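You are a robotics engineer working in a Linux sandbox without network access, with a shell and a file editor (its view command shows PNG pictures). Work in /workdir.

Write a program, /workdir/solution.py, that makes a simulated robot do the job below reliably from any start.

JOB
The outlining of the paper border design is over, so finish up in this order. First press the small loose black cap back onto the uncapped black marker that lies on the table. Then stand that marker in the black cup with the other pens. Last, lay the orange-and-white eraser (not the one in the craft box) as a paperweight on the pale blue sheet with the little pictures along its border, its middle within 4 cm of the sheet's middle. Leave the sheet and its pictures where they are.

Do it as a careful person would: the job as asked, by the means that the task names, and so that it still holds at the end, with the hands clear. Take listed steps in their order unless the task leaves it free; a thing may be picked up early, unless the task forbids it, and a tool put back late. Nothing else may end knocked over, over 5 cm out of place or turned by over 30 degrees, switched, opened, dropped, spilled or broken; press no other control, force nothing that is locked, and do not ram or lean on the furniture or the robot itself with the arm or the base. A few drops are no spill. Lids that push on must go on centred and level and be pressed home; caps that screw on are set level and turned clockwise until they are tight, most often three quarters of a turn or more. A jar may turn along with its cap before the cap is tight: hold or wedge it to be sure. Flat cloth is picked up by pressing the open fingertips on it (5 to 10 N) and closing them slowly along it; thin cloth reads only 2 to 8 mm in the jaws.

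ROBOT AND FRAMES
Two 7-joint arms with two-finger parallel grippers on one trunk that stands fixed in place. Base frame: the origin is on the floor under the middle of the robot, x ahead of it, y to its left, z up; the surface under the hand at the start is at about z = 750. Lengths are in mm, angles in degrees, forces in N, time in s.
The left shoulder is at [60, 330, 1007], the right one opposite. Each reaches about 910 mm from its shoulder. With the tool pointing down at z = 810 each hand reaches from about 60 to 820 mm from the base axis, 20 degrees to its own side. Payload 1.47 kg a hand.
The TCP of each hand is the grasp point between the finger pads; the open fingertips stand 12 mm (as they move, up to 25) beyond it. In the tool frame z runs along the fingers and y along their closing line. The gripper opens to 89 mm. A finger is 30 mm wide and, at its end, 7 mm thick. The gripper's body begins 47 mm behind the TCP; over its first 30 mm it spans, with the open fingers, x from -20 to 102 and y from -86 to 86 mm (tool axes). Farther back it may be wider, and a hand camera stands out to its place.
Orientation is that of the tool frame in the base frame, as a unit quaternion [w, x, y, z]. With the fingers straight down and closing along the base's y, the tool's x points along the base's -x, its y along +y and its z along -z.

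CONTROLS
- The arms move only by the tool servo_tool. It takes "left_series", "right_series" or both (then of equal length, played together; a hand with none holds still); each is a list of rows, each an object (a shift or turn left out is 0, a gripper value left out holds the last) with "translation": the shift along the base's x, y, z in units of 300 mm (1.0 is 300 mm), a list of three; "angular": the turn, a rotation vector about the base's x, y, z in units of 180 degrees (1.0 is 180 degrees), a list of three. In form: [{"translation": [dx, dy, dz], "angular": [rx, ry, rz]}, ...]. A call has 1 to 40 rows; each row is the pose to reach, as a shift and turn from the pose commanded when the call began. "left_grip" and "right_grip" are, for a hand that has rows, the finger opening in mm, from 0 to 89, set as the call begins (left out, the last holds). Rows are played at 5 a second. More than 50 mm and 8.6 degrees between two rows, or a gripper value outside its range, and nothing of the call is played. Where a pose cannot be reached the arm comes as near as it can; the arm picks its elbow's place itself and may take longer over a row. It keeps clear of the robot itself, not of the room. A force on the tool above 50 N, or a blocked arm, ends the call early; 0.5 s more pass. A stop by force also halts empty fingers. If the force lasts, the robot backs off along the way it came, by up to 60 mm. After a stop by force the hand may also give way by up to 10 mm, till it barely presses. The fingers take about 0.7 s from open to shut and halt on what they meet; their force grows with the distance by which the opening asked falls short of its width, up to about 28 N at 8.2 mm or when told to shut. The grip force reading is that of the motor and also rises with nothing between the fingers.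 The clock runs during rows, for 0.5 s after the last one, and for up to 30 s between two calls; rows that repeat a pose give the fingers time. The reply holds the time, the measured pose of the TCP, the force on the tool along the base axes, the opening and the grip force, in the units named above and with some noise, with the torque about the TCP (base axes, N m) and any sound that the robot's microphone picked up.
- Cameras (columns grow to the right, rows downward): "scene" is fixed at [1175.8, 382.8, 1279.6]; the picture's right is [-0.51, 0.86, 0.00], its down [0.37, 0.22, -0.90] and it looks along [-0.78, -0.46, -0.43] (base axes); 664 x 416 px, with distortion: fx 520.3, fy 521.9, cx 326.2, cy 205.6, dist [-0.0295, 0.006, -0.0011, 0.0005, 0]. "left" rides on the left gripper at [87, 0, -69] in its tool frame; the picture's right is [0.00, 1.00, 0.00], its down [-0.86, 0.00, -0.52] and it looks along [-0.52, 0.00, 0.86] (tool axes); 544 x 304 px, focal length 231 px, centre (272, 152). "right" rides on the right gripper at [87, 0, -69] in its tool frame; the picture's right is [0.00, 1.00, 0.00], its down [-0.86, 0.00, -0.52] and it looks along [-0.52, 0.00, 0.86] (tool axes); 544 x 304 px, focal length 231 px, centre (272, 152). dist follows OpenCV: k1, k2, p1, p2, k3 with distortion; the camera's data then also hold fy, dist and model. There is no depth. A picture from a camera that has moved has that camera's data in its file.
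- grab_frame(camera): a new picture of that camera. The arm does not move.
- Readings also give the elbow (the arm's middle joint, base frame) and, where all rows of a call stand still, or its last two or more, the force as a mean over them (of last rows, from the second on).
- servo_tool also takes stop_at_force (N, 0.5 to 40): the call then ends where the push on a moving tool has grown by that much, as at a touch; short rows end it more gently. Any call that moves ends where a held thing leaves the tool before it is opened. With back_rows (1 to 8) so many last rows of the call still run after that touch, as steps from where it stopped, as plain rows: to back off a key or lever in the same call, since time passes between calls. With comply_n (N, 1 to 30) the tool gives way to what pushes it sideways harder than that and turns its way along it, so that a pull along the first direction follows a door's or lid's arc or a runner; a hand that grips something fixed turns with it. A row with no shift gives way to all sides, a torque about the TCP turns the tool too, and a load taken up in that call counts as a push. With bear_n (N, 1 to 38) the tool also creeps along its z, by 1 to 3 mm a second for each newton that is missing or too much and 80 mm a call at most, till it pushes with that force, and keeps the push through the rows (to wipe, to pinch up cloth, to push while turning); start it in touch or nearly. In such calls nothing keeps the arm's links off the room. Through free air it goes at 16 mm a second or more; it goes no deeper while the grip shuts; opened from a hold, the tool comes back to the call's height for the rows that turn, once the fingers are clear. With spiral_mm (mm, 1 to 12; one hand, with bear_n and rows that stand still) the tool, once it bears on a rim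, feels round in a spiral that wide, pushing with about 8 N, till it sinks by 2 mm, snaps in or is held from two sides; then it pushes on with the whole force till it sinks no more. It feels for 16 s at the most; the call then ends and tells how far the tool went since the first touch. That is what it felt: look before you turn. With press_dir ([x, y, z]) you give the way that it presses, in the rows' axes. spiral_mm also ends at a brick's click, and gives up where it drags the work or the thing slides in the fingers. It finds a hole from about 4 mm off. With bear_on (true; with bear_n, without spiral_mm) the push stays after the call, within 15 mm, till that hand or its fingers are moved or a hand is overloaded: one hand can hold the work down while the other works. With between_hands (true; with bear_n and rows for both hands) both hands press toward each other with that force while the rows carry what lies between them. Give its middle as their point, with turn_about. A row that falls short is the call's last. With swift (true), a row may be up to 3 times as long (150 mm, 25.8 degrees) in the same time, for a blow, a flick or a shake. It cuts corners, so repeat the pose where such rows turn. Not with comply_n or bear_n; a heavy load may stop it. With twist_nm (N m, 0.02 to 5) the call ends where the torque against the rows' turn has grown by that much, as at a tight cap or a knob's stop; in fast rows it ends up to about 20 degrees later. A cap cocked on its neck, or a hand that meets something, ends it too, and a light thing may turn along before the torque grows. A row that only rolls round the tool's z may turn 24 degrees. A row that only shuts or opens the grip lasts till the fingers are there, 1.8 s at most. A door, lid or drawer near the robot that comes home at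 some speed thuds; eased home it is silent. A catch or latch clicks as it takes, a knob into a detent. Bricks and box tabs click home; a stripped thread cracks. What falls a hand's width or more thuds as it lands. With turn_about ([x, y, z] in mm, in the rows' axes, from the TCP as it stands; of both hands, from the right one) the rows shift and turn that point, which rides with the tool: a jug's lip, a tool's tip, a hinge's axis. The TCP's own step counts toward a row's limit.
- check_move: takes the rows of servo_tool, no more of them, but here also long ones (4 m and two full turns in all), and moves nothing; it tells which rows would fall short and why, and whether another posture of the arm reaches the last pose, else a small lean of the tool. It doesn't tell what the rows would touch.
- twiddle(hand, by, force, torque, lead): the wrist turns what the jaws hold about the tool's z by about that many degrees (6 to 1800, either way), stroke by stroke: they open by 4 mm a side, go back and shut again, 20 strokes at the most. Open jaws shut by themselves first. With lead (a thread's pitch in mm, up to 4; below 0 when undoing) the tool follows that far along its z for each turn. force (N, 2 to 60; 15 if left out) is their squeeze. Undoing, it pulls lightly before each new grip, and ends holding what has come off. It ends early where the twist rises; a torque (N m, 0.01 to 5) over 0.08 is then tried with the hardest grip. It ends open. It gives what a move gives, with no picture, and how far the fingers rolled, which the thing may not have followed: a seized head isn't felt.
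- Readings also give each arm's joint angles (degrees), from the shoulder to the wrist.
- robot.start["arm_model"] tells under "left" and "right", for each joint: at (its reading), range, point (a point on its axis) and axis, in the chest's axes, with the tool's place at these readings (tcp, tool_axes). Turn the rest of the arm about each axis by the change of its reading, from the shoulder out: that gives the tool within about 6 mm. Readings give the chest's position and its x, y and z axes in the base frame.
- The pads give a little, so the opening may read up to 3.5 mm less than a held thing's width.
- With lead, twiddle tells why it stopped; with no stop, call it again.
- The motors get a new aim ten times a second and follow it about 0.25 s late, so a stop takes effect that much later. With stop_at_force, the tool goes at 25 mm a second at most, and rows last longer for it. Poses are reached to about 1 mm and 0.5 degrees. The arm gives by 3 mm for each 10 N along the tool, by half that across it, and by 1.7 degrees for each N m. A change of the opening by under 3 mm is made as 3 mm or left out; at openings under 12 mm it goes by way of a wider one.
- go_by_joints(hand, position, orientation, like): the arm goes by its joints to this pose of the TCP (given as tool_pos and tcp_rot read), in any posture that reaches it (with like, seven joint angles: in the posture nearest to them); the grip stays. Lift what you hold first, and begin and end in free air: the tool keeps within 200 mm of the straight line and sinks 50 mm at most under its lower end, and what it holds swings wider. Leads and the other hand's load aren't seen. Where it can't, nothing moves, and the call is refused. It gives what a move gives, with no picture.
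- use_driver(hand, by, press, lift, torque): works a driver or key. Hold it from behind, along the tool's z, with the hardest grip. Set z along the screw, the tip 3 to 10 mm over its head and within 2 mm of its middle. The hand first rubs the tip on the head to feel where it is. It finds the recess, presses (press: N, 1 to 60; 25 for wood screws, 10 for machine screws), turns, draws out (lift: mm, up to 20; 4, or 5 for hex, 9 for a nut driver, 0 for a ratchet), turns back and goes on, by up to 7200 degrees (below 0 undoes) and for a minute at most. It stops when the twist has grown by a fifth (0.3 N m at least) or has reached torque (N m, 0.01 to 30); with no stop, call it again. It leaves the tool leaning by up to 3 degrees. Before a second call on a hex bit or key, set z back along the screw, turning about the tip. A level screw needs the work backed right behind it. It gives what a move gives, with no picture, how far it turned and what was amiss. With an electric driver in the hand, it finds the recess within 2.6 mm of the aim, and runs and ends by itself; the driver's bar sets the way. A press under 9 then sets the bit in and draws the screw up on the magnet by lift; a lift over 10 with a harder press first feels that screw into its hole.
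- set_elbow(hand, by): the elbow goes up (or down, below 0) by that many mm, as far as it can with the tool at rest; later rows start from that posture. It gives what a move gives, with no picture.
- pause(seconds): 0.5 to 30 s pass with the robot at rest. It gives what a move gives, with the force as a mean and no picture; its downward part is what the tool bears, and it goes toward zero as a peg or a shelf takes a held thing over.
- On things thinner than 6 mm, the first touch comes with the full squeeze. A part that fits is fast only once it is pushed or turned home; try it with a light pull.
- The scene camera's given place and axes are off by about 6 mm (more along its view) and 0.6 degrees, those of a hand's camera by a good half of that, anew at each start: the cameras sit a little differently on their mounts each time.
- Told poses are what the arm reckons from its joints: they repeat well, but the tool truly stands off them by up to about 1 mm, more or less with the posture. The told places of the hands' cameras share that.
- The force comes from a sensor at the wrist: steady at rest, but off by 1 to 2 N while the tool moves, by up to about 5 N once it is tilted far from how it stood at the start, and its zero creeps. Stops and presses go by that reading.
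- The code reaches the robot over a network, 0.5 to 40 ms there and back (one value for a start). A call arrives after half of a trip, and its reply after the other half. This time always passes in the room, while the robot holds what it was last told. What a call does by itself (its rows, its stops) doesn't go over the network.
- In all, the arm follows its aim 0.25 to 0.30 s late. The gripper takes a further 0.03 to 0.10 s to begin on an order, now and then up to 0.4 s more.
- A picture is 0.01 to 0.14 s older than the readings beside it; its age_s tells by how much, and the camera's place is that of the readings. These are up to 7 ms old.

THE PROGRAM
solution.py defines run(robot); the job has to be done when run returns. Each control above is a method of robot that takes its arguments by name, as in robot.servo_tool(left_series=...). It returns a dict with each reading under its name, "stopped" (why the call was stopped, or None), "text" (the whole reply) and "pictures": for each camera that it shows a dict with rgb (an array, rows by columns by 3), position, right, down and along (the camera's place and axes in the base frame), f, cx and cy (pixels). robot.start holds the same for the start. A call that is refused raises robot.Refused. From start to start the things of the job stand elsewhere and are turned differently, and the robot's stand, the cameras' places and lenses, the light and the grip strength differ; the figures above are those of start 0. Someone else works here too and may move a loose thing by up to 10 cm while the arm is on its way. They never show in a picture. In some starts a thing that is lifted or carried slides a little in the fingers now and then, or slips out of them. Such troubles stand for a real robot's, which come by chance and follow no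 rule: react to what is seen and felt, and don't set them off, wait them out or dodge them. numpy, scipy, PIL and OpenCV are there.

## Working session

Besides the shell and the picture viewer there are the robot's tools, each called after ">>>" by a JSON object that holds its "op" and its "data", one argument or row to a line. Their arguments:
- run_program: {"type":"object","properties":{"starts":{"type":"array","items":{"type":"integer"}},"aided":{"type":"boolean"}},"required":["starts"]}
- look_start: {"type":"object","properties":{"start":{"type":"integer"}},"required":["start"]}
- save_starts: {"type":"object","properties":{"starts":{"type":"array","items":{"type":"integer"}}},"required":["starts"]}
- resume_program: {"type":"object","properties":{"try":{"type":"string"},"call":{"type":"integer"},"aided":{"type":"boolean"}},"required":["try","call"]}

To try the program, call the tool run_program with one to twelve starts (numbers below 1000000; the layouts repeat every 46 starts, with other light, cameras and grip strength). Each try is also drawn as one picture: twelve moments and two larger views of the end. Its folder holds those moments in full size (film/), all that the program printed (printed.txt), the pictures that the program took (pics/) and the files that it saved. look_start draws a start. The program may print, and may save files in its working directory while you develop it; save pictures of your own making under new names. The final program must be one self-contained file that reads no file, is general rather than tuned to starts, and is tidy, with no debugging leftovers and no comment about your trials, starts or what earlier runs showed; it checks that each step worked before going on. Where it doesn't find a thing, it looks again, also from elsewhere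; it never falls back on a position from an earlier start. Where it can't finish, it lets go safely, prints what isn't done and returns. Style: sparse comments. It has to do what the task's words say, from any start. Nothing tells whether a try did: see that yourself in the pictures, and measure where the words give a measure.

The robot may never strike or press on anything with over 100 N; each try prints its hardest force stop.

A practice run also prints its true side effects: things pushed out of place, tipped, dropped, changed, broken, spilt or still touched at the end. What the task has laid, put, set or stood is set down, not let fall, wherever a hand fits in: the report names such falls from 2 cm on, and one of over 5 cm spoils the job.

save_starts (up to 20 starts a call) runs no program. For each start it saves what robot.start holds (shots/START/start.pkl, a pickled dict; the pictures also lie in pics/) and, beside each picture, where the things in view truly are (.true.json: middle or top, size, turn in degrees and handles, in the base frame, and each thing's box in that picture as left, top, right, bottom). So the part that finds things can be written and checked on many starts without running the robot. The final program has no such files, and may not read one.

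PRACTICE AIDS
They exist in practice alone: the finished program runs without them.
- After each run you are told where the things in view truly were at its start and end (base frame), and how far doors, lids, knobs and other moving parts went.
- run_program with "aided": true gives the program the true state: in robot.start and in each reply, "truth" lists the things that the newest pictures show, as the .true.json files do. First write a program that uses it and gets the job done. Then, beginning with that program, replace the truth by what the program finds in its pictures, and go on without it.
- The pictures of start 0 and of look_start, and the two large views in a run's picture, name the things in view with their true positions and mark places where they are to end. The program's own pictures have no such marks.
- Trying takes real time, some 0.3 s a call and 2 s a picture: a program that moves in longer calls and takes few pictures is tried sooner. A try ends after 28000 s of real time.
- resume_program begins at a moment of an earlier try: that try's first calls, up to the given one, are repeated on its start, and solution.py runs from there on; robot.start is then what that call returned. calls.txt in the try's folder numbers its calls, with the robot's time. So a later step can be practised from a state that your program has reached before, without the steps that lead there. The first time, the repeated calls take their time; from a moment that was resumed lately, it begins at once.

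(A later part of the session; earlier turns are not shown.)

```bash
            pressure = -load @ direction
            gone = (right.pose[:3, 3] - left.pose[:3, 3] - start) @ direction
            if 'snap' in self.link.sounds or pressure > limit - 1 or gone > stroke:
                break
            aside = np.clip(0.35 * (load + pressure * direction), -0.8, 0.8)
            right.nudge(direction * min(3, (limit - pressure) / STIFFNESS) + aside)
        self.snapped = 'snap' in self.link.sounds
        self.ease(direction, rest)

    def ease(self, direction, rest):
        """Takes the load off between the hands without pulling."""
        for _ in range(6):
            pressure = (rest - self.right.force) @ direction
            if abs(pressure) < 1.5:
                return
            self.right.nudge(-direction * np.clip(0.6 * pressure / STIFFNESS, -10, 10))

    def put_cap_on(self, marker):
        left, right = self.left, self.right
        inward = -marker[:3, 0]
        try:
            self.line_up(marker)
            self.push(inward, 22, 6 + TIP - SEAT - MOUTH + 3)
            depth = TIP - carry(inv(left.held.pose) @ right.held.pose, MOUTH * X)[0]
            if depth < 12:
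                raise Setback('the cap does not go over the tip')
        except Setback:
            if apart(left.pose, right.pose)[0] < 130:
                right.go(shift(*-45 * inward) @ right.pose)
            raise
        right.set_jaws(34)
        left.load = Thing(CAPPED, left.load.pose)
        self.known.pop('cap', None)
        right.go(shift(*-35 * inward) @ right.pose)

    def press_home(self, marker):
        """Presses on the cap's top with the shut fingertips."""
        self.right.go(self.facing(marker, DOME + 30), grip=0)
        self.right.go(self.facing(marker, DOME + 20))
        self.push(-marker[:3, 0], 38, 34)
        self.right.go(self.facing(marker, DOME + 30), grip=34)

    def hand_over(self, marker):
        """The right hand takes the marker by its cap, if that stands a light pull."""
        left, right = self.left, self.right
        outward = marker[:3, 0]
        grip = marker @ spin(90 * X) @ inv(self.HANGING)
        right.go(shift(*30 * outward) @ grip, grip, grip=34)
        right.nudge(0 * outward)
        rest = right.force
        right.set_jaws(0)
        if not 9.5 < right.opening < 15:
            right.set_jaws(34)
            right.go(shift(*45 * outward) @ grip)
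            raise Setback('the fingers did not get round the cap')
        self.ease(-outward, rest)
        slack = right.force
        right.nudge(2.5 * outward)
        fast = (slack - right.force) @ outward > 1.2
        right.nudge(-2.5 * outward)
        if not fast:
            self.snapped = False
            right.set_jaws(34)
            right.go(shift(*45 * outward) @ grip)
            raise Setback('the cap is not fast')
        right.load = Thing(CAPPED, squared(inv(right.pose) @ left.held.pose))
        left.set_jaws(34)
        left.go(left.pose @ shift(z=-60))
        right.go(shift(z=60) @ right.pose)

    def cap_marker(self):
        """Ends with the capped marker hanging from the right hand."""
        left, right = self.left, self.right
        if not left.load:
            if self.locate(left, 'marker').shape is BARE:
                self.snapped = False
            self.fetch(left, 'marker')
        if left.load.shape is BARE and not right.load:
            self.locate(right, 'cap')
            self.fetch(right, 'cap')
        self.meet()
        marker = self.measure_marker()
        if left.load.shape is BARE:
            self.put_cap_on(marker)
            marker = self.measure_marker()
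        if not self.snapped:
            self.press_home(marker)
            marker = self.measure_marker()
        self.hand_over(marker)

    # ---- the cup

    def hanging_poses(self, place, by_camera=False):
        """Right-hand poses that hold the marker upright with its butt, or else the camera, above a place."""
        right, options = self.right, []
        for turn in range(-60, 61, 20):
            pose = tool(right.azimuth(place) + turn) @ spin(90 * Y) @ shift(67) @ inv(right.load.pose)
            offset = carry(pose, right.mount[:3, 3]) * [1, 1, 0] * by_camera
            pose = shift(*place * [1, 1, 0] - offset + (PEN_TOPS + 12) * Z) @ pose
            options.append((self.strain(right, [pose], 13) + abs(turn) / 100, pose))
        return [pose for cost, pose in sorted(options, key=lambda option: option[0]) if cost < np.inf]

    def hang_over(self, place, by_camera=False):
        if not any(self.travel(self.right, pose) for pose in self.hanging_poses(place, by_camera)[:4]):
            raise Setback('the marker cannot be brought over the cup')

    def check_hanging(self):
        """Looks at the cup and at how the marker hangs; gives the view and whether the marker was made out."""
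        right = self.right
        view = self.look(right)
        cups = self.spot(view, 'cup')
        if not cups:
            self.locate(right, 'cup')
            raise Setback('the cup is not where it was')
        self.known['cup'] = cups[0]
        pose = fit_held([view], right.held, DOME - 8, 0.5)
        if pose is not None:
            right.load = Thing(CAPPED, inv(right.pose) @ pose)
        return view, pose is not None

    def stand_in_cup(self):
        right = self.right
        self.make_way(right, self.known['cup'].place)
        for back in (60, 110, 160):
            cup = self.known['cup']
            self.hang_over(cup.place - back * spin(right.azimuth(cup.place) * Z)[:3, 0], by_camera=True)
            if self.check_hanging()[1]:
                break
        self.hang_over(self.known['cup'].place, by_camera=True)
        view, _ = self.check_hanging()
        spot = free_spot(view, self.known['cup'])
        for dx, dy in ((0, 0), (5, 0), (0, 5), (-5, 0), (0, -5)):
            self.hang_over(spot + [dx, dy, 0])
            above = right.pose
            drop = carry(right.held.pose, -67 * X)[2] - CUP_FLOOR
            if not right.feel(shift(z=18 - drop) @ above, 3):
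                right.feel(shift(z=-10 - drop) @ above, 2.5, 1.5)
            if right.pose[2, 3] < above[2, 3] - drop + 20:
                right.set_jaws(22)
                self.known.pop('marker', None)
                right.go(shift(z=90) @ right.pose)
                return
            right.go(above)
        raise Setback('the marker finds no room in the cup')

    def marker_in_cup(self):
        """Whether the table round the cup shows no marker or cap."""
        view = self.look_at(self.right, self.known['cup'].place, 330)
        for name in ('marker', 'cap'):
            for thing in self.spot(view, name)[:1] if view else []:
                near = self.look_at(self.right, thing.place, 240)
                if near and self.spot(near, name):
                    self.known[name] = thing
                    return False
        return True

    def put_marker_away(self):
        if not (self.right.load and self.right.load.shape is CAPPED):
            self.cap_marker()
        self.todo = self.todo[-2:]
        self.stand_in_cup()
        if not self.marker_in_cup():
            raise Setback('the marker is not in the cup')
        self.todo = self.todo[-1:]

    # ---- the eraser

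    def on_sheet(self):
        """Poses for the eraser at or near the sheet's middle."""
        middle = self.known['sheet'].place
        azimuth = self.right.azimuth(middle)
        offsets = [(0, 0), (-10, 0), (-18, 0), (-12, 14), (-12, -14)]
        return [(norm(offset) / 10, ERASER.resting(*carry(shift(*middle) @ spin(azimuth * Z), [*offset, 0])[:2],
                                                   azimuth + turn))
                for offset in offsets for turn in range(0, 360, 18)]

    def lay_eraser(self):
        right = self.right
        if not right.load:
            sheet = self.locate(right, 'sheet')
            if norm((self.locate(right, 'eraser').place - sheet.place)[:2]) < 30:
                self.todo = []
                return
            self.fetch(right, 'eraser', self.on_sheet())
        self.put_down(right, self.on_sheet())

    # ---- all of it

    def work(self):
        self.survey()
        for _ in range(30):
            try:
                if 'cup' not in self.known:
                    self.locate(self.right, 'cup')
                if len(self.todo) > 1:
                    self.put_marker_away()
                elif self.todo:
                    self.lay_eraser()
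                else:
                    return
            except Setback as setback:
                print(f'Trying again: {setback}.')
        raise Stuck('too many setbacks')

    def withdraw(self):
        for hand in self.link.hands:
            for step in (self.let_go, self.park):
                try:
                    step(hand)
                except Setback as setback:
                    print(f'While withdrawing: {setback}.')


def run(robot):
    job = Job(robot)
    try:
        job.work()
    except Stuck as reason:
        print(f'Stopping: {reason}.')
    job.withdraw()
    print('Not done: ' + '; '.join(job.todo) + '.' if job.todo else 'Done.')
E
cat > trace.py <<'E'


# ---- development trace
import functools as _ft, time as _time, traceback as _tb
np.set_printoptions(suppress=True, precision=1, linewidth=200)
_J = {}
def _fmt(a):
    if isinstance(a, Hand): return a.side
    if isinstance(a, Thing): return f'<{[k for k,v in globals().items() if v is a.shape][0]} {a.place} y{bearing(a.pose[:3,0]):.0f}>'
    if isinstance(a, Grasp): return f'<G c{a.cost:.1f} {_fmt(a.pose)} w{a.width}>'
    if isinstance(a, np.ndarray) and a.shape == (4, 4):
        l, h = lean_and_heading(a); return f'[{a[:3,3]} h{h:.0f} l{norm(l):.0f}]'
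    if isinstance(a, Fit): return f'Fit({a.pose[:3,3]} {a.seen:.2f} {a.match:.2f} {a.weakest:.2f})'
    if isinstance(a, (list, tuple)): return '(' + ' '.join(_fmt(x) for x in a[:2]) + (f' +{len(a)-2})' if len(a) > 2 else ')')
    if isinstance(a, View): return f'view{getattr(a,"n","")}'
    if callable(a): return 'fn'
    return f'{a:.1f}' if isinstance(a, float) else str(a)
def _log(*a):
    with open('trace.txt', 'a') as f: print(f'{_J.get("n",0):3d}', *a, file=f)
def _wrap(owner, name, before=False):
    fn = getattr(owner, name) if owner else globals()[name]
    @_ft.wraps(fn)
    def w(*a, **k):
        args = ' '.join(_fmt(x) for x in (a[1:] if owner is Job else a))
        if before: _log('>', name, args)
        try: r = fn(*a, **k)
        except (Setback, Stuck) as e:
            if not getattr(e, 'told', 0): _log('!!', name, e); e.told = 1
            raise
        if not before: _log(' ', name, args, '=', _fmt(r))
        return r
    setattr(owner, name, w) if owner else globals().__setitem__(name, w)
for _n in 'locate take put_down meet line_up put_cap_on press_home hand_over stand_in_cup marker_in_cup park measure_marker'.split(): _wrap(Job, _n, True)
for _n in 'spot travel'.split(): _wrap(Job, _n)
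_wrap(Hand, 'feel'); _wrap(None, 'free_spot')
_fh = fit_held
def fit_held(views, thing, pivot, least=0.6):
    p = _fh(views, thing, pivot, least)
    r = fit(views, thing.shape.parts, thing.pose if p is None else p, np.array([5, .6, 3, 0, 5, .7]), pivot=pivot)
    d = inv(thing.pose) @ r.pose
    _log('  fit_held', _fmt(views), _fmt(thing), 'ok' if p is not None else 'NONE', 'd', carry(d, pivot * X) - pivot * X, turn_of(d), f'{r.seen:.2f} {r.match:.2f}')
    return p
_nudge = Hand.nudge
def _n2(self, offset):
    _nudge(self, offset); R = self.pose[:3, :3]
    _log('  nudge', self.side, R.T @ offset, 'F', R.T @ self.force, self.link.readings.get('heard', ''))
Hand.nudge = _n2
class _Robot:
    def __init__(s, r): s.r, s.start, s.Refused, s.log = r, r.start, r.Refused, []
    def __getattr__(s, name):
        def call(**k):
            _J['n'] = _J.get('n', 0) + 1
            try: r = getattr(s.r, name)(**k)
            except s.r.Refused as e: _log('  REFUSED', name, e); raise
            if name == 'check_move' and 'every row' not in r['text']: _log('  check:', r['text'][:260].replace('\n', ' '))
            if name == 'servo_tool' and (r['stopped'] or r.get('heard')) and 'stop_at_force' not in k: _log('  stopped:', r['stopped'], r.get('heard'))
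            return r
        return call
_look = Job.look
def _look2(self, hand):
    v = _look(self, hand); v.n = _J['n']
    _J.setdefault('views', {})[v.n] = dict(side=hand.side, camera=hand.pose @ hand.mount, known={k: (t.shape.name, t.pose) for k, t in self.known.items()},
        hands={h.side: (h.pose, h.opening, h.load and ([k for k, x in globals().items() if x is h.load.shape][0], h.load.pose)) for h in self.link.hands})
    return v
Job.look = _look2
_run = run
def run(robot):
    import pickle
    t = _time.process_time()
    try: _run(_Robot(robot))
    except Exception: _log(_tb.format_exc()); raise
    finally:
        pickle.dump(_J.get('views'), open('views.pkl', 'wb')); print('cpu', round(_time.process_time() - t), 'calls', _J.get('n'))
E
cat > build.sh <<'E'
#!/bin/sh
cd /workdir
if [ "$1" = clean ]; then cp dev/main.py solution.py; else cat dev/main.py dev/trace.py > solution.py; fi
python -c "import solution" && echo built
E
chmod +x build.sh; ./build.sh; wc -l main.py
```

```text
built
1244 main.py
```

>>> {"op": "run_program", "data": {
  "starts": [0]
}}

```text
start 0: the program ran to its end; ended at 297 s after 818 calls; force stops 0; side effects: spare eraser is still touched; picture: runs/012_start0/film.png
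truly, at the start (base frame, mm): permanent marker middle [387.0, 230.0, 756.0], turned 90.0 degrees; pen cup middle [589.0, -91.0, 796.0], turned -167.0 degrees; eraser middle [335.0, -53.0, 756.0], turned 114.0 degrees; border sheet middle [787.0, -106.0, 750.0], its own corners [[904.0, -238.0, 750.0], [886.0, 41.0, 750.0], [670.0, 26.0, 750.0], [688.0, -252.0, 750.0]], 100% lying open; ballpoint pen cap middle [557.0, -115.0, 876.0], turned -129.0 degrees; gel pen cap middle [570.0, -127.0, 882.0], turned -85.0 degrees; felt pen cap middle [590.0, -132.0, 888.0], turned -37.0 degrees; felt pen cap middle [608.0, -128.0, 894.0], turned 12.0 degrees; permanent marker cap middle [400.0, 50.0, 767.0], turned 90.0 degrees; pencil middle [555.0, -97.0, 840.0], turned -177.0 degrees; felt pen cap middle [622.0, -114.0, 886.0], turned 63.0 degrees; highlighter cap middle [578.0, -79.0, 848.0], turned -17.0 degrees; whiteboard marker cap middle [607.0, -88.0, 871.0], turned 132.0 degrees; rubber roller middle [534.0, 384.0, 762.0], turned 98.0 degrees; paint marker cap middle [597.0, -74.0, 864.0], turned -132.0 degrees; lamp cut-out middle [626.0, 224.0, 750.0], its own corners [[636.0, 197.0, 750.0], [639.0, 229.0, 750.0], [608.0, 236.0, 750.0], [621.0, 200.0, 750.0]], 100% lying open
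truly, at the end (base frame, mm): permanent marker middle [591.0, -92.0, 821.0], turned 69.0 degrees; pen cup middle [589.0, -91.0, 796.0], turned -167.0 degrees; eraser middle [337.0, -171.0, 855.0], turned 120.0 degrees; border sheet middle [787.0, -106.0, 750.0], its own corners [[904.0, -238.0, 750.0], [886.0, 41.0, 750.0], [670.0, 26.0, 750.0], [688.0, -252.0, 750.0]], 100% lying open; ballpoint pen cap middle [557.0, -115.0, 876.0], turned -129.0 degrees; pencil middle [555.0, -97.0, 840.0], turned -177.0 degrees; gel pen cap middle [570.0, -127.0, 882.0], turned -85.0 degrees; ballpoint pen middle [563.0, -110.0, 821.0], turned -129.0 degrees; felt pen cap middle [590.0, -132.0, 888.0], turned -37.0 degrees; highlighter cap middle [578.0, -79.0, 848.0], turned -17.0 degrees; felt pen middle [589.0, -123.0, 827.0], turned -37.0 degrees; permanent marker cap middle [591.0, -92.0, 877.0], turned 45.0 degrees; felt pen cap middle [608.0, -128.0, 894.0], turned 12.0 degrees; felt pen middle [604.0, -120.0, 830.0], turned 12.0 degrees; paint marker cap middle [597.0, -74.0, 864.0], turned -132.0 degrees; whiteboard marker cap middle [607.0, -88.0, 871.0], turned 132.0 degrees
truly, parts that move: roller drum turns from 0 (shut) to 360 (open) degrees: 0.6 at the start, 0.6 to 0.6 on the way, 0.6 at the end
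Trying again: the marker slipped out of the fingers.
Trying again: the marker cannot be brought over the cup.
Trying again: the marker cannot be brought over the cup.
Trying again: the marker cannot be brought over the cup.
Trying again: the marker cannot be brought over the cup.
Trying again: the marker cannot be brought over the cup.
Trying again: the marker cannot be brought over the cup.
Trying again: the marker cannot be brought over the cup.
Trying again: the marker cannot be brought over the cup.
Trying again: the marker cannot be brought over the cup.
Trying again: the marker cannot be brought over the cup.
Trying again: the marker cannot be brought over the cup.
Trying again: the marker cannot be brought over the cup.
Trying again: the marker cannot be brought over the cup.
Trying again: the marker cannot be brought over the cup.
Trying again: the marker cannot be brought over the cup.
Trying again: the marker cannot be brought over the cup.
Trying again: the marker cannot be brought over the cup.
Trying again: the marker cannot be brought over the cup.
Trying again: the marker cannot be brought over the cup.
Trying again: the marker cannot be brought over the cup.
Trying again: the marker cannot be brought over the cup.
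Trying again: the marker cannot be brought over the cup.
Trying again: the marker cannot be brought over the cup.
Trying again: the marker cannot be brought over the cup.
Trying again: the marker cannot be brought over the cup.
Trying again: there is no way to set the eraser down.
Trying again: there is no way to set the eraser down.
Trying again: there is no way to set the eraser down.
Stopping: too many setbacks.
While withdrawing: there is no way to set the eraser down.
Not done: lay the eraser on the sheet.
cpu 28 calls 818
```

```bash
cd /workdir && ls runs | tail -5 && ls runs/012_start0 && wc runs/012_start0/trace.txt && grep -n "check\|REFUSED\|travel" runs/012_start0/trace.txt | cut -c1-260 | head -60
```

```text
008_start0
009_start18
010_start10
011_start18
012_start0
calls.txt
film
film.png
pics
printed.txt
solution.py
trace.txt
views.pkl
  1003  26797 131874 runs/012_start0/trace.txt
7:  2   travel left [[397.9 224.3 899.8] h-17 l10] 89 = True
9:  5   travel left [[398.6 230.4 840.7] h-0 l0] 33 ([[398.6 230.4 775.7] h-0 l0]) = True
17: 15   travel left [[390. 400. 870.] h12 l0] = True
18: 17   travel right [[407.3  57.7 904.7] h48 l10] 89 = True
20: 20   travel right [[401.   50.8 851.6] h48 l0] 34.5 ([[401.   50.8 786.6] h48 l0]) = True
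26: 29   travel right [[386.6 -76.1 967.3] h-10 l45] None = True
28: 31 !! travel the marker slipped out of the fingers
30: 33   travel left [[396.7 224.  899.8] h-17 l10] 89 = True
33: 36   travel right [[ 340. -170.  870.] h30 l0] = True
34: 38   travel left [[400.6  35.2 840.7] h-91 l0] 33 ([[400.6  35.2 775.7] h-91 l0]) = True
42: 48   travel left [[390. 400. 870.] h12 l0] = True
43: 50   travel right [[386.6 -76.1 967.3] h-10 l45] None = True
44: 52   travel left [[409.3  52.6 865.6] h-100 l45] = True
83: 98   travel left [[ 390.  400. 1030.] h12 l0] = True
84:100   travel right [[ 489.  -138.6 1089.6] h24 l25] = True
87:103   travel right [[ 545.  -113.8 1091.2] h24 l24] = True
91:105   check: right hand would fall short: row 1 (row 1: joint 1 at its end (1 is at the shoulder); short by 9.0 mm and 0.0 degrees; another posture of the arm reaches the last pose)
92:106   check: right hand would fall short: row 1 (row 1: joint 1 at its end (1 is at the shoulder); short by 9.0 mm and 0.0 degrees; another posture of the arm reaches the last pose)
93:107   check: right hand would fall short: row 2, 3 (row 2: joint 1, 6 at its end (1 is at the shoulder); short by 31.0 mm and 1.0 degrees; another posture of the arm reaches the last pose)
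94:108   check: right hand would fall short: row 2, 3, 4 (row 2: joint 1, 6 at its end (1 is at the shoulder); short by 31.0 mm and 0.0 degrees; another posture of the arm reaches the last pose)
95:108   travel right [[ 586.9  -98.3 1091.8] h24 l24] = False
96:109   check: right hand would fall short: row 3 (row 3: joint 1 at its end (1 is at the shoulder); short by 8.0 mm and 3.0 degrees; another posture of the arm reaches the last pose)
97:110   check: right hand would fall short: row 3 (row 3: joint 1 at its end (1 is at the shoulder); short by 8.0 mm and 3.0 degrees; another posture of the arm reaches the last pose)
98:111   check: right hand would fall short: row 3, 4, 5 (row 3: joint 1, 6 at its end (1 is at the shoulder); short by 14.0 mm and 6.0 degrees; another posture of the arm reaches the last pose)
99:112   check: right hand would fall short: row 2, 3, 4, 5, 6 (row 2: joint 1, 6 at its end (1 is at the shoulder); short by 19.0 mm and 0.0 degrees; another posture of the arm reaches the last pose)
100:112   travel right [[ 587.4  -99.  1091.8] h44 l24] = False
101:113   check: right hand would fall short: row 3 (row 3: joint 1, 6 at its end (1 is at the shoulder); short by 18.0 mm and 8.0 degrees; another posture of the arm reaches the last pose)
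102:114   check: right hand would fall short: row 3 (row 3: joint 1, 6 at its end (1 is at the shoulder); short by 18.0 mm and 8.0 degrees; another posture of the arm reaches the last pose)
103:115   check: right hand would fall short: row 3, 4, 5 (row 3: joint 1, 6 at its end (1 is at the shoulder); short by 17.0 mm and 7.0 degrees; another posture of the arm reaches the last pose)
104:116   check: right hand would fall short: row 2, 3, 4, 5, 6 (row 2: joint 1, 6 at its end (1 is at the shoulder); short by 19.0 mm and 0.0 degrees; another posture of the arm reaches the last pose)
105:116   travel right [[ 586.7  -97.4 1091.8] h4 l24] = False
106:117   check: right hand would fall short: row 4, 5 (row 4: joint 1, 6, 7 at its end (1 is at the shoulder); short by 12.0 mm and 10.0 degrees; another posture of the arm reaches the last pose)
107:118   check: right hand would fall short: row 4, 5 (row 4: joint 1, 6, 7 at its end (1 is at the shoulder); short by 12.0 mm and 10.0 degrees; another posture of the arm reaches the last pose)
108:119   check: right hand would fall short: row 3, 4, 5, 6, 7 (row 3: joint 1, 6 at its end (1 is at the shoulder); short by 3.0 mm and 2.0 degrees; another posture of the arm reaches the last pose)
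109:120   check: right hand would fall short: row 2, 3, 4, 5, 6, 7, 8 (row 2: joint 1, 6 at its end (1 is at the shoulder); short by 19.0 mm and 0.0 degrees; another posture of the arm reaches the last pose)
110:120   travel right [[ 588.1  -99.6 1091.8] h64 l24] = False
113:122   travel right [[ 490.1 -139.  1091.8] h24 l24] = True
116:125   travel right [[ 545.4 -113.9 1092.8] h24 l24] = True
120:127   check: right hand would fall short: row 1 (row 1: joint 1 at its end (1 is at the shoulder); short by 9.0 mm and 0.0 degrees; another posture of the arm reaches the last pose)
121:128   check: right hand would fall short: row 1 (row 1: joint 1 at its end (1 is at the shoulder); short by 9.0 mm and 0.0 degrees; another posture of the arm reaches the last pose)
122:129   check: right hand would fall short: row 2, 3 (row 2: joint 1, 6 at its end (1 is at the shoulder); short by 33.0 mm and 0.0 degrees; another posture of the arm reaches the last pose)
123:130   check: right hand would fall short: row 2, 3, 4 (row 2: joint 1, 6 at its end (1 is at the shoulder); short by 33.0 mm and 0.0 degrees; another posture of the arm reaches the last pose)
124:130   travel right [[ 587.3  -97.7 1093.1] h24 l24] = False
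125:131   check: right hand would fall short: row 3 (row 3: joint 1 at its end (1 is at the shoulder); short by 9.0 mm and 4.0 degrees; another posture of the arm reaches the last pose)
126:132   check: right hand would fall short: row 3 (row 3: joint 1 at its end (1 is at the shoulder); short by 9.0 mm and 4.0 degrees; another posture of the arm reaches the last pose)
127:133   check: right hand would fall short: row 3, 4, 5 (row 3: joint 1, 6 at its end (1 is at the shoulder); short by 16.0 mm and 7.0 degrees; another posture of the arm reaches the last pose)
128:134   check: right hand would fall short: row 2, 3, 4, 5, 6 (row 2: joint 1, 6 at its end (1 is at the shoulder); short by 20.0 mm and 0.0 degrees; another posture of the arm reaches the last pose)
129:134   travel right [[ 587.6  -98.3 1093.1] h44 l24] = False
130:135   check: right hand would fall short: row 3 (row 3: joint 1, 6 at its end (1 is at the shoulder); short by 18.0 mm and 8.0 degrees; another posture of the arm reaches the last pose)
131:136   check: right hand would fall short: row 3 (row 3: joint 1, 6 at its end (1 is at the shoulder); short by 18.0 mm and 8.0 degrees; another posture of the arm reaches the last pose)
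132:137   check: right hand would fall short: row 3, 4, 5 (row 3: joint 1, 6 at its end (1 is at the shoulder); short by 19.0 mm and 9.0 degrees; another posture of the arm reaches the last pose)
133:138   check: right hand would fall short: row 2, 3, 4, 5, 6 (row 2: joint 1, 6 at its end (1 is at the shoulder); short by 20.0 mm and 0.0 degrees; another posture of the arm reaches the last pose)
134:138   travel right [[ 587.1  -97.  1093.1] h4 l24] = False
135:139   check: right hand would fall short: row 4, 5 (row 4: joint 1, 6, 7 at its end (1 is at the shoulder); short by 12.0 mm and 10.0 degrees; another posture of the arm reaches the last pose)
136:140   check: right hand would fall short: row 4, 5 (row 4: joint 1, 6, 7 at its end (1 is at the shoulder); short by 12.0 mm and 10.0 degrees; another posture of the arm reaches the last pose)
137:141   check: right hand would fall short: row 3, 4, 5, 6, 7 (row 3: joint 1, 6 at its end (1 is at the shoulder); short by 4.0 mm and 2.0 degrees; another posture of the arm reaches the last pose)
138:142   check: right hand would fall short: row 2, 3, 4, 5, 6, 7, 8 (row 2: joint 1, 6 at its end (1 is at the shoulder); short by 20.0 mm and 0.0 degrees; another posture of the arm reaches the last pose)
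139:142   travel right [[ 588.2  -98.7 1093.1] h64 l24] = False
142:144   travel right [[ 489.7 -138.9 1093.1] h24 l24] = True
145:147   travel right [[ 545.  -114.2 1093.7] h24 l24] = True
```

```bash
cd /workdir && sed -n 1,420p dev/main.py
```

```text
"""Caps the marker, stands it in the pen cup and lays the eraser on the border sheet.

Poses are 4 x 4 matrices in the base frame; mm, degrees, newtons.
"""
from dataclasses import dataclass
from itertools import product
from typing import Callable, NamedTuple

import cv2
import numpy as np
from numpy.linalg import inv, norm
from scipy.spatial.transform import Rotation

X, Y, Z = np.eye(3)
TABLE = 750.0
SHOULDERS = {'left': np.array([60.0, 330.0, 1007.0]), 'right': np.array([60.0, -330.0, 1007.0])}
WRIST_REACH = 638
STIFFNESS = 1.1  # N per mm when the two hands push against each other


class Setback(Exception):
    """A step went wrong; it can be tried again from what is then seen."""


class Stuck(Exception):
    """The job cannot be carried on."""


# ---------------------------------------------------------------- geometry

def shift(x=0.0, y=0.0, z=0.0):
    pose = np.eye(4)
    pose[:3, 3] = x, y, z
    return pose


def spin(vector):
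    pose = np.eye(4)
    pose[:3, :3] = Rotation.from_rotvec(vector, degrees=True).as_matrix()
    return pose


def carry(pose, points):
    return np.asarray(points, float) @ pose[:3, :3].T + pose[:3, 3]


def turn_of(pose):
    return Rotation.from_matrix(pose[:3, :3]).as_rotvec(degrees=True)


def bearing(vector):
    return np.degrees(np.arctan2(vector[1], vector[0]))


def wrap(angle):
    return (angle + 180) % 360 - 180


def apart(a, b):
    return norm(a[:3, 3] - b[:3, 3]), norm(turn_of(a @ inv(b)))


def close(a, b, distance, angle):
    return bool(np.all(np.less(apart(a, b), (distance, angle))))


def ramp(value, low, high):
    return np.clip((value - low) / (high - low), 0, 1)


def tool(heading, tilt=0.0):
    """Fingers down, the camera's side facing the heading; a positive tilt raises the camera."""
    return spin(heading * Z) @ spin(-tilt * Y) @ np.diag([1.0, -1.0, -1.0, 1.0])


def lean_and_heading(pose):
    axis = np.cross(-Z, pose[:3, 2])
    lean = axis / (norm(axis) + 1e-12) * np.degrees(np.arctan2(norm(axis), -pose[2, 2]))
    return lean, bearing((spin(-lean) @ pose)[:3, 0])


def squared(grip):
    """The pose of a round thing between flat jaws: centred, its own y along theirs."""
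    return shift(grip[0, 3], 0, grip[2, 3]) @ spin(bearing([grip[0, 0], -grip[2, 0]]) * Y)


def box(xs, ys, zs):
    return np.array(list(product(xs, ys, zs)), float)


def lathe(*profile):
    """Points of a round body along x, from (x, radius) pairs."""
    angles = np.radians(np.arange(0, 360, 15))
    return np.array([(x, r * np.cos(a), r * np.sin(a)) for x, r in profile for a in angles])


# ---------------------------------------------------------------- the gripper

def finger_end(opening):
    return np.sqrt(55 ** 2 - (opening / 2 - 9) ** 2) - 30


def plate(half, ys, end, radius=3.3):
    corner = [(half - radius + radius * np.cos(a), end - radius + radius * np.sin(a))
              for a in np.radians([0, 30, 60, 90])]
    return np.array([(side * x, y, z) for x, z in corner + [(half, end - 37)] for side in (1, -1) for y in ys])


def fingers(opening):
    end, parts = finger_end(opening), []
    for side in (1, -1):
        y = side * (opening / 2 + np.array([0.4, 2.4, 7.3, 12.5]))
        parts += [plate(14.7, y[:2], end - 0.7), plate(15.4, y[1:3], end + 0.6),
                  box((-10, 10), y[2:], (end - 36, end - 13))]
    return parts


def linkage(opening):
    end, half = finger_end(opening), opening / 2
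    return [np.vstack([box((-15, 15), (side * (half + 2), side * (half + 22)), [end - 33]),
                       box((-18, 18), (side * 8, side * max(56, half + 42)), [-50])]) for side in (1, -1)]


def gripper_balls(opening):
    """Balls (x, y, z, radius) that enclose the hand; the first four are its fingertips."""
    half, end = opening / 2, finger_end(opening)
    paired = [(8, half + 4, end - 7, 8), (-8, half + 4, end - 7, 8), (0, half + 6, end - 28, 15),
              (0, half + 22, -30, 20), (0, 28, -70, 28), (0, 20, -108, 36)]
    single = [(0, 0, -145, 48), (0, 0, -195, 46), (0, 0, -247, 50), (-40, 0, -99, 26),
              (87, 0, -74, 22), (58, 0, -105, 20)]
    return np.array([(x, side * y, z, r) for x, y, z, r in paired for side in (1, -1)] + single)


def pad_middle(tilt, height, opening):
    """The middle of the pads at this height above their lowest corner, in the tool frame."""
    sin, cos = np.sin(np.radians(tilt)), np.cos(np.radians(tilt))
    x = -np.sign(sin) * max(0.0, 15 - height / (2 * abs(sin) + 1e-9))
    return np.array([x, 0, finger_end(opening) + (15 * abs(sin) - height + x * sin) / cos])


# ---------------------------------------------------------------- the things

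def border(length, width, z, inset, outset, counts):
    """Pairs of points just inside and just outside a level rectangle."""
    pairs = []
    for side in (1, -1):
        pairs += [[(x, side * (width / 2 + d), z) for d in (-inset, outset)]
                  for x in np.linspace(-0.42, 0.42, counts[0]) * length]
        pairs += [[(side * (length / 2 + d), y, z) for d in (-inset, outset)]
                  for y in (np.arange(counts[1]) - (counts[1] - 1) / 2) * width / (counts[1] + 1)]
    return np.array(pairs)


def rings(inset, outset, *profile):
    return np.array([[((r + d) * np.cos(a), (r + d) * np.sin(a), z) for d in (-inset, outset)]
                     for z, r in profile for a in np.radians(np.arange(0, 360, 30))])


def black_contrast(inside, outside):
    return (ramp(1 - inside / np.maximum(outside, 1), 0.2, 0.5) * ramp(outside, 60, 95)).mean(-1)


def eraser_contrast(inside, outside):
    step = inside - outside
    return ramp(np.abs(step[..., 3:]), 5, 40).mean(-1) * ramp(step[..., :3].min(-1), 0, 30)


def paper_contrast(inside, outside):
    return ramp(inside - outside, 0, 1).mean(-1) * inside.mean(-1)


@dataclass(eq=False)
class Shape:
    name: str
    parts: list  # convex bodies in the shape's own frame
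    height: float  # of its middle when it rests on the table
    width: float
    probes: np.ndarray
    yaws: range
    image: str = 'warmth'
    contrast: Callable = black_contrast
    upright: bool = False
    grid: float = 3
    least_match: float = 0.6
    least_side: float = 0.0

    def resting(self, x, y, yaw):
        return shift(x, y, TABLE + self.height) @ spin(yaw * Z) @ spin(-90 * Y * self.upright)

    def balls(self):
        ends = np.vstack(self.parts)[:, 0]
        radius = min(self.width / 2, 12)
        return np.array([(x, 0, 0, radius) for x in np.linspace(ends.min() + radius, ends.max() - radius, 6)])


TIP, MOUTH, SEAT, DOME = 66.7, -17.0, 56.5, 73.0
BARREL = lathe((-67, 4), (-65, 5.2), (40, 5.3))
CAP_BODY = lathe((MOUTH, 5.6), (0, 5.6), (13, 5.1), (16.5, 2.5))
BARE = Shape('marker', [BARREL, lathe((40, 4), (48, 4), (57, 2.8), (62, 1)), lathe((62, 1), (TIP, 0.3))],
             5.5, 11, border(128, 11, 0, 4, 5, (9, 1)), range(0, 180, 4))
CAPPED = Shape('marker', [BARREL, CAP_BODY + SEAT * X], 5.8, 11, border(138, 11, 0, 4, 5, (9, 1)), range(0, 180, 4))
STANDING_CAP = Shape('cap', [CAP_BODY], 17, 12.5, rings(4, 4, (-14, 5.6), (12, 5.6)), range(1),
                     upright=True, grid=2, least_side=0.35)
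LYING_CAP = Shape('cap', [CAP_BODY], 6.2, 12.5, border(33, 11, 0, 4, 5, (3, 1)), range(0, 180, 15),
                  grid=2, least_side=0.35)
CUP = Shape('cup', [lathe((-45, 30), (45, 42))], 45, 84, rings(6, 8, (-43, 30), (0, 36), (44, 42)), range(1),
            upright=True, grid=6, least_match=0.42)
ERASER = Shape('eraser', [box((-30.5, 30.5), (-10.5, 10.5), [6])], 6, 22,
               np.vstack([[[(x, y, 6), (12 - x / 2, y, 6)] for x, y in ((17, 6), (24, 0), (17, -6))],
                          border(61, 21, 6, 3.5, 3.5, (4, 1))]),
               range(0, 360, 10), 'pallor', eraser_contrast, least_match=0.45)
SHEET = Shape('sheet', [box((-108, 108), (-139.5, 139.5), [0])], 0, 216, border(216, 279, 0, 14, 12, (7, 7)),
              range(0, 180, 5), 'paper', paper_contrast, grid=8, least_match=0.5)
SHAPES = {'marker': (BARE, CAPPED), 'cap': (STANDING_CAP, LYING_CAP), 'cup': (CUP,), 'eraser': (ERASER,),
          'sheet': (SHEET,)}
CUP_WITH_PENS = lathe((-45, 32), (45, 45), (130, 56))
CUP_FLOOR = TABLE + 4
PEN_TOPS = TABLE + 177


class Thing(NamedTuple):
    shape: Shape
    pose: np.ndarray

    @property
    def place(self):
        return self.pose[:3, 3]


# ---------------------------------------------------------------- seeing

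class View:
    """One picture, with the place of its camera and a mask of what is open to it."""

    def __init__(self, picture, camera):
        self.rgb = picture['rgb'].astype(np.float32)
        red, green, blue = cv2.split(self.rgb)
        self.warmth = red - 0.5 * blue
        self.pallor = green + blue
        self.value = self.rgb.max(2)
        self.paper = ramp(blue / (red + 1), 0.76, 0.9) * ramp(self.value, 120, 160)
        self.wood = ((red > 125) & (red > blue + 45) & (red > green + 5)).astype(np.float32)
        self.open = np.ones_like(red)
        self.axes, self.eye = camera[:3, :3].T, camera[:3, 3]
        self.f, self.centre = picture['f'], np.array([picture['cx'], picture['cy']]) - 0.5

    def project(self, points):
        local = (points - self.eye) @ self.axes.T
        return self.f * local[..., :2] / np.maximum(local[..., 2:], 5) + self.centre

    @staticmethod
    def sample(image, pixels):
        flat = pixels.reshape(-1, 2).astype(np.float32)
        found = cv2.remap(image, np.resize(flat, (len(flat) // 1000 + 1, 1000, 2)), None, cv2.INTER_LINEAR)
        return found.reshape(-1, *image.shape[2:])[:len(flat)].reshape(pixels.shape[:-1] + image.shape[2:])

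    def at(self, image, points):
        return self.sample(image, self.project(points))

    def without(self, parts, pose, grow=2):
        """The mask of what is open, less these bodies."""
        mask = np.zeros(self.open.shape, np.uint8)
        for part in parts:
            cv2.fillConvexPoly(mask, cv2.convexHull(self.project(carry(pose, part)).round().astype(np.int32)), 1)
        return self.open * (cv2.dilate(mask, np.ones((2 * grow + 1,) * 2, np.uint8)) == 0)

    def outline(self, parts, pose):
        """Points of a body that lie on its outline, and the outline's normals in the picture."""
        hulls = []
        for part in parts:
            pixels = self.project(carry(pose, part))
            order = cv2.convexHull(pixels.astype(np.float32), returnPoints=False)[:, 0]
            sides = np.roll(pixels[order], -1, 0) - pixels[order]
            lengths = norm(sides, axis=1) + 1e-9
            outward = sides[:, ::-1] * [1, -1] / lengths[:, None]
            hulls.append((part[order], lengths, outward, (pixels[order] * outward).sum(1)))
        points, normals = [], []
        for hull in hulls:
            corners, lengths, outward, _ = hull
            ends = np.cumsum(lengths)
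            at = np.arange(0.75, ends[-1], max(1.5, ends[-1] / 300))
            side = np.searchsorted(ends, at)
            rest = ((ends[side] - at) / lengths[side])[:, None]
            found = rest * corners[side] + (1 - rest) * np.roll(corners, -1, 0)[side]
            beside = self.project(carry(pose, found)) + outward[side]
            keep = np.ones(len(found), bool)
            for other in hulls:
                if other is not hull:
                    keep &= (beside @ other[2].T - other[3]).max(1) > 0
            points.append(found[keep])
            normals.append(outward[side][keep])
        return np.vstack(points), np.vstack(normals)

    def edges(self, pixels, normals, reach, black):
        """Distance along each normal to the best edge, and how clear that edge is."""
        steps = np.arange(-reach - 1.5, reach + 1.6, 0.5)
        line = self.sample(self.warmth if black else self.rgb, pixels[:, None] + normals[:, None] * steps[:, None])
        rise = line[:, 4:] - line[:, :-4]
        if not black:
            rise = norm(rise, axis=2)
        best = 1 + np.argmax(rise[:, 1:-1] * (1 - 0.3 * np.abs(steps[3:-3]) / reach), axis=1)
        before, peak, after = (rise[np.arange(len(rise)), best + k] for k in (-1, 0, 1))
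        between = np.clip((before - after) / np.minimum(2 * (before - 2 * peak + after), -1e-3), -1, 1)
        return steps[best + 2] + 0.5 * between, ramp(peak, 15, 30) if black else ramp(peak, 10, 20)


class Fit(NamedTuple):
    pose: np.ndarray
    seen: float = 0.0  # share of the outline that is in view
    match: float = 0.0  # share of that which lies on an edge
    weakest: float = 0.0  # the same for the worst of its four sides


def fit(views, parts, start, freedom, black=True, reaches=(7, 5, 3, 2, 2), pivot=0.0):
    """Moves a body, as freely as `freedom` says for its own six axes, until its outline lies on edges."""
    def pose_at(x):
        x = x * freedom
        return start @ shift(*(x[:3] + pivot * X)) @ spin(x[3:]) @ shift(-pivot)

    x = np.zeros(6)
    for reach in reaches:
        pose, nudged = pose_at(x), [pose_at(x + step) for step in 0.01 * np.eye(6)]
        found, total = [], 0
        for view in views:
            points, normals = view.outline(parts, pose)
            pixels = view.project(carry(pose, points))
            shown = view.sample(view.open, pixels + normals) > 0.9
            slopes = [100 * ((view.project(carry(other, points)) - pixels) * normals).sum(1) for other in nudged]
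            found.append(np.column_stack([*slopes, *view.edges(pixels, normals, reach, black), normals])[shown])
            total += len(points)
        found = np.vstack(found)
        if len(found) < 8:
            return Fit(start)
        slope, gap, clear, facing = found[:, :6], found[:, 6], found[:, 7], found[:, 8:] @ [1, 1j]
        miss = 0 * gap
        for _ in range(4):
            weight = clear / (1 + (3 * miss / reach) ** 2) ** 2
            step = np.linalg.solve(slope.T @ (weight[:, None] * slope) + np.eye(6), slope.T @ (weight * gap) - x)
            miss = gap - slope @ step
        x = x + step
    match = clear * np.exp(-(miss / 1.1) ** 2)
    side = np.round((np.angle(facing) - np.angle(np.sum(facing ** 2)) / 2) / (np.pi / 2)) % 4
    weakest = min(match[side == k].sum() / max(np.sum(side == k), 1) for k in range(4))
    return Fit(pose_at(x), len(found) / total, match.mean(), weakest)


def fit_resting(view, thing):
    freedom = [0, 8, 8, 0, 0, 0] if thing.shape.upright else [8, 8, 0, 0, 0, 8]
    return fit([view], thing.shape.parts, thing.pose, np.array(freedom), thing.shape.image == 'warmth')


def fit_held(views, thing, pivot, least=0.6):
    """Fits a round thing that may have slid or turned between the jaws; None if it cannot be made out."""
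    freedom = np.array([5, 0.6, 3, 0, 5, 0.7])
    best = fit(views, thing.shape.parts, thing.pose, freedom, pivot=pivot)
    if best.match < least + 0.15:
        for x, z, angle in product((-12, -6, 0, 6, 12), (-5, 0, 5), (-24, -12, 0, 12, 24)):
            start = thing.pose @ shift(x + pivot, 0, z) @ spin(angle * Y) @ shift(-pivot)
            other = fit(views, thing.shape.parts, start, freedom, reaches=(10, 6, 3, 2), pivot=pivot)
            if other.match > best.match + 0.1 and other.seen > 0.6 * best.seen:
                best = other
    return best.pose if best.match >= least else None


def likely_places(view, shape):
    """Places on the table at which the picture could show this shape."""
    span = np.ones((int(np.clip(30 * view.f / (view.eye[2] - TABLE), 9, 61)),) * 2, np.uint8)
    if shape is ERASER:
        likely = (cv2.dilate(view.paper, span) > 0.5) & (view.value > 130) & (view.rgb[..., 0] > view.rgb[..., 2] + 8)
    elif shape is SHEET:
        likely = cv2.dilate(view.paper, span, iterations=3) > 0.5
    elif shape is CUP:
        likely = cv2.erode(view.warmth, span) < 50
    else:
        likely = view.warmth < 0.6 * cv2.morphologyEx(view.warmth, cv2.MORPH_CLOSE, span) - 10
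    rows, columns = np.nonzero(likely & ((view.open > 0) | (shape is SHEET)))
    rays = np.column_stack([(np.column_stack([columns, rows]) - view.centre) / view.f, np.ones(len(rows))]) @ view.axes
    depth = (TABLE + shape.height - view.eye[2]) / np.minimum(rays[:, 2], -1e-3)
    places = (view.eye + rays * depth[:, None])[:, :2]
    keep = (np.abs(places - [550, 100]) < [400, 500]).all(1) & (depth < 700)
    cells = np.unique(np.round(places[keep] / shape.grid) @ [1, 1j]) * shape.grid
    return np.column_stack([cells.real, cells.imag, np.full(len(cells), TABLE + shape.height)])


def contrast(view, shape, places, yaw):
    pixels = view.project(places[:, None, None] + carry(spin(yaw * Z), shape.probes))
    values = view.sample(getattr(view, shape.image), pixels)
    hidden = view.sample(view.open, pixels).min(-1) < 0.5
    return shape.contrast(values[..., 0], np.where(hidden, values[..., 0], values[..., 1]))


def eraser_colours(view, pose):
    """Whether there is a white end, a warmer sleeve, and plain table or paper round about."""
    end = carry(pose, box((15, 20, 26), (-6, 0, 6), [6]))
    sleeve = carry(pose, box((-24, -15, -6, 4), (-7, 7), [6]))
    around = carry(pose, border(61, 21, -6, 0, 16, (5, 2))[:, 1])
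    around = view.at(view.rgb, around[view.at(view.open, around) > 0.5])
    red, green, blue = np.median(view.at(view.rgb, sleeve), axis=0)
    plain = len(around) > 6 and np.median(norm(around - np.median(around, axis=0), axis=1)) < 45
    return plain and view.at(view.paper, end).mean() > 0.7 and red > max(blue + 12, green - 3, 130)


def detect(view, shapes):
    """The things of these shapes that the picture shows, best first."""
    found = []
    for shape in shapes:
        places = likely_places(view, shape)
        if not len(places):
            continue
        scores = np.array([contrast(view, shape, places, yaw) for yaw in shape.yaws])
        best, yaws = scores.max(0), np.array(shape.yaws)[scores.argmax(0)]
        for _ in range(8):
            i = best.argmax()
            if best[i] < 0.12:
                break
            best[norm(places - places[i], axis=1) < 4 * shape.grid] = 0
            for flip in (0, 180) if shape.image == 'warmth' and not shape.upright else (0,):
                result = fit_resting(view, Thing(shape, shape.resting(*places[i, :2], yaws[i] + flip)))
                if (result.seen > 0.6 and result.match > shape.least_match and result.weakest >= shape.least_side
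                        and (shape is not ERASER or eraser_colours(view, result.pose))):
```

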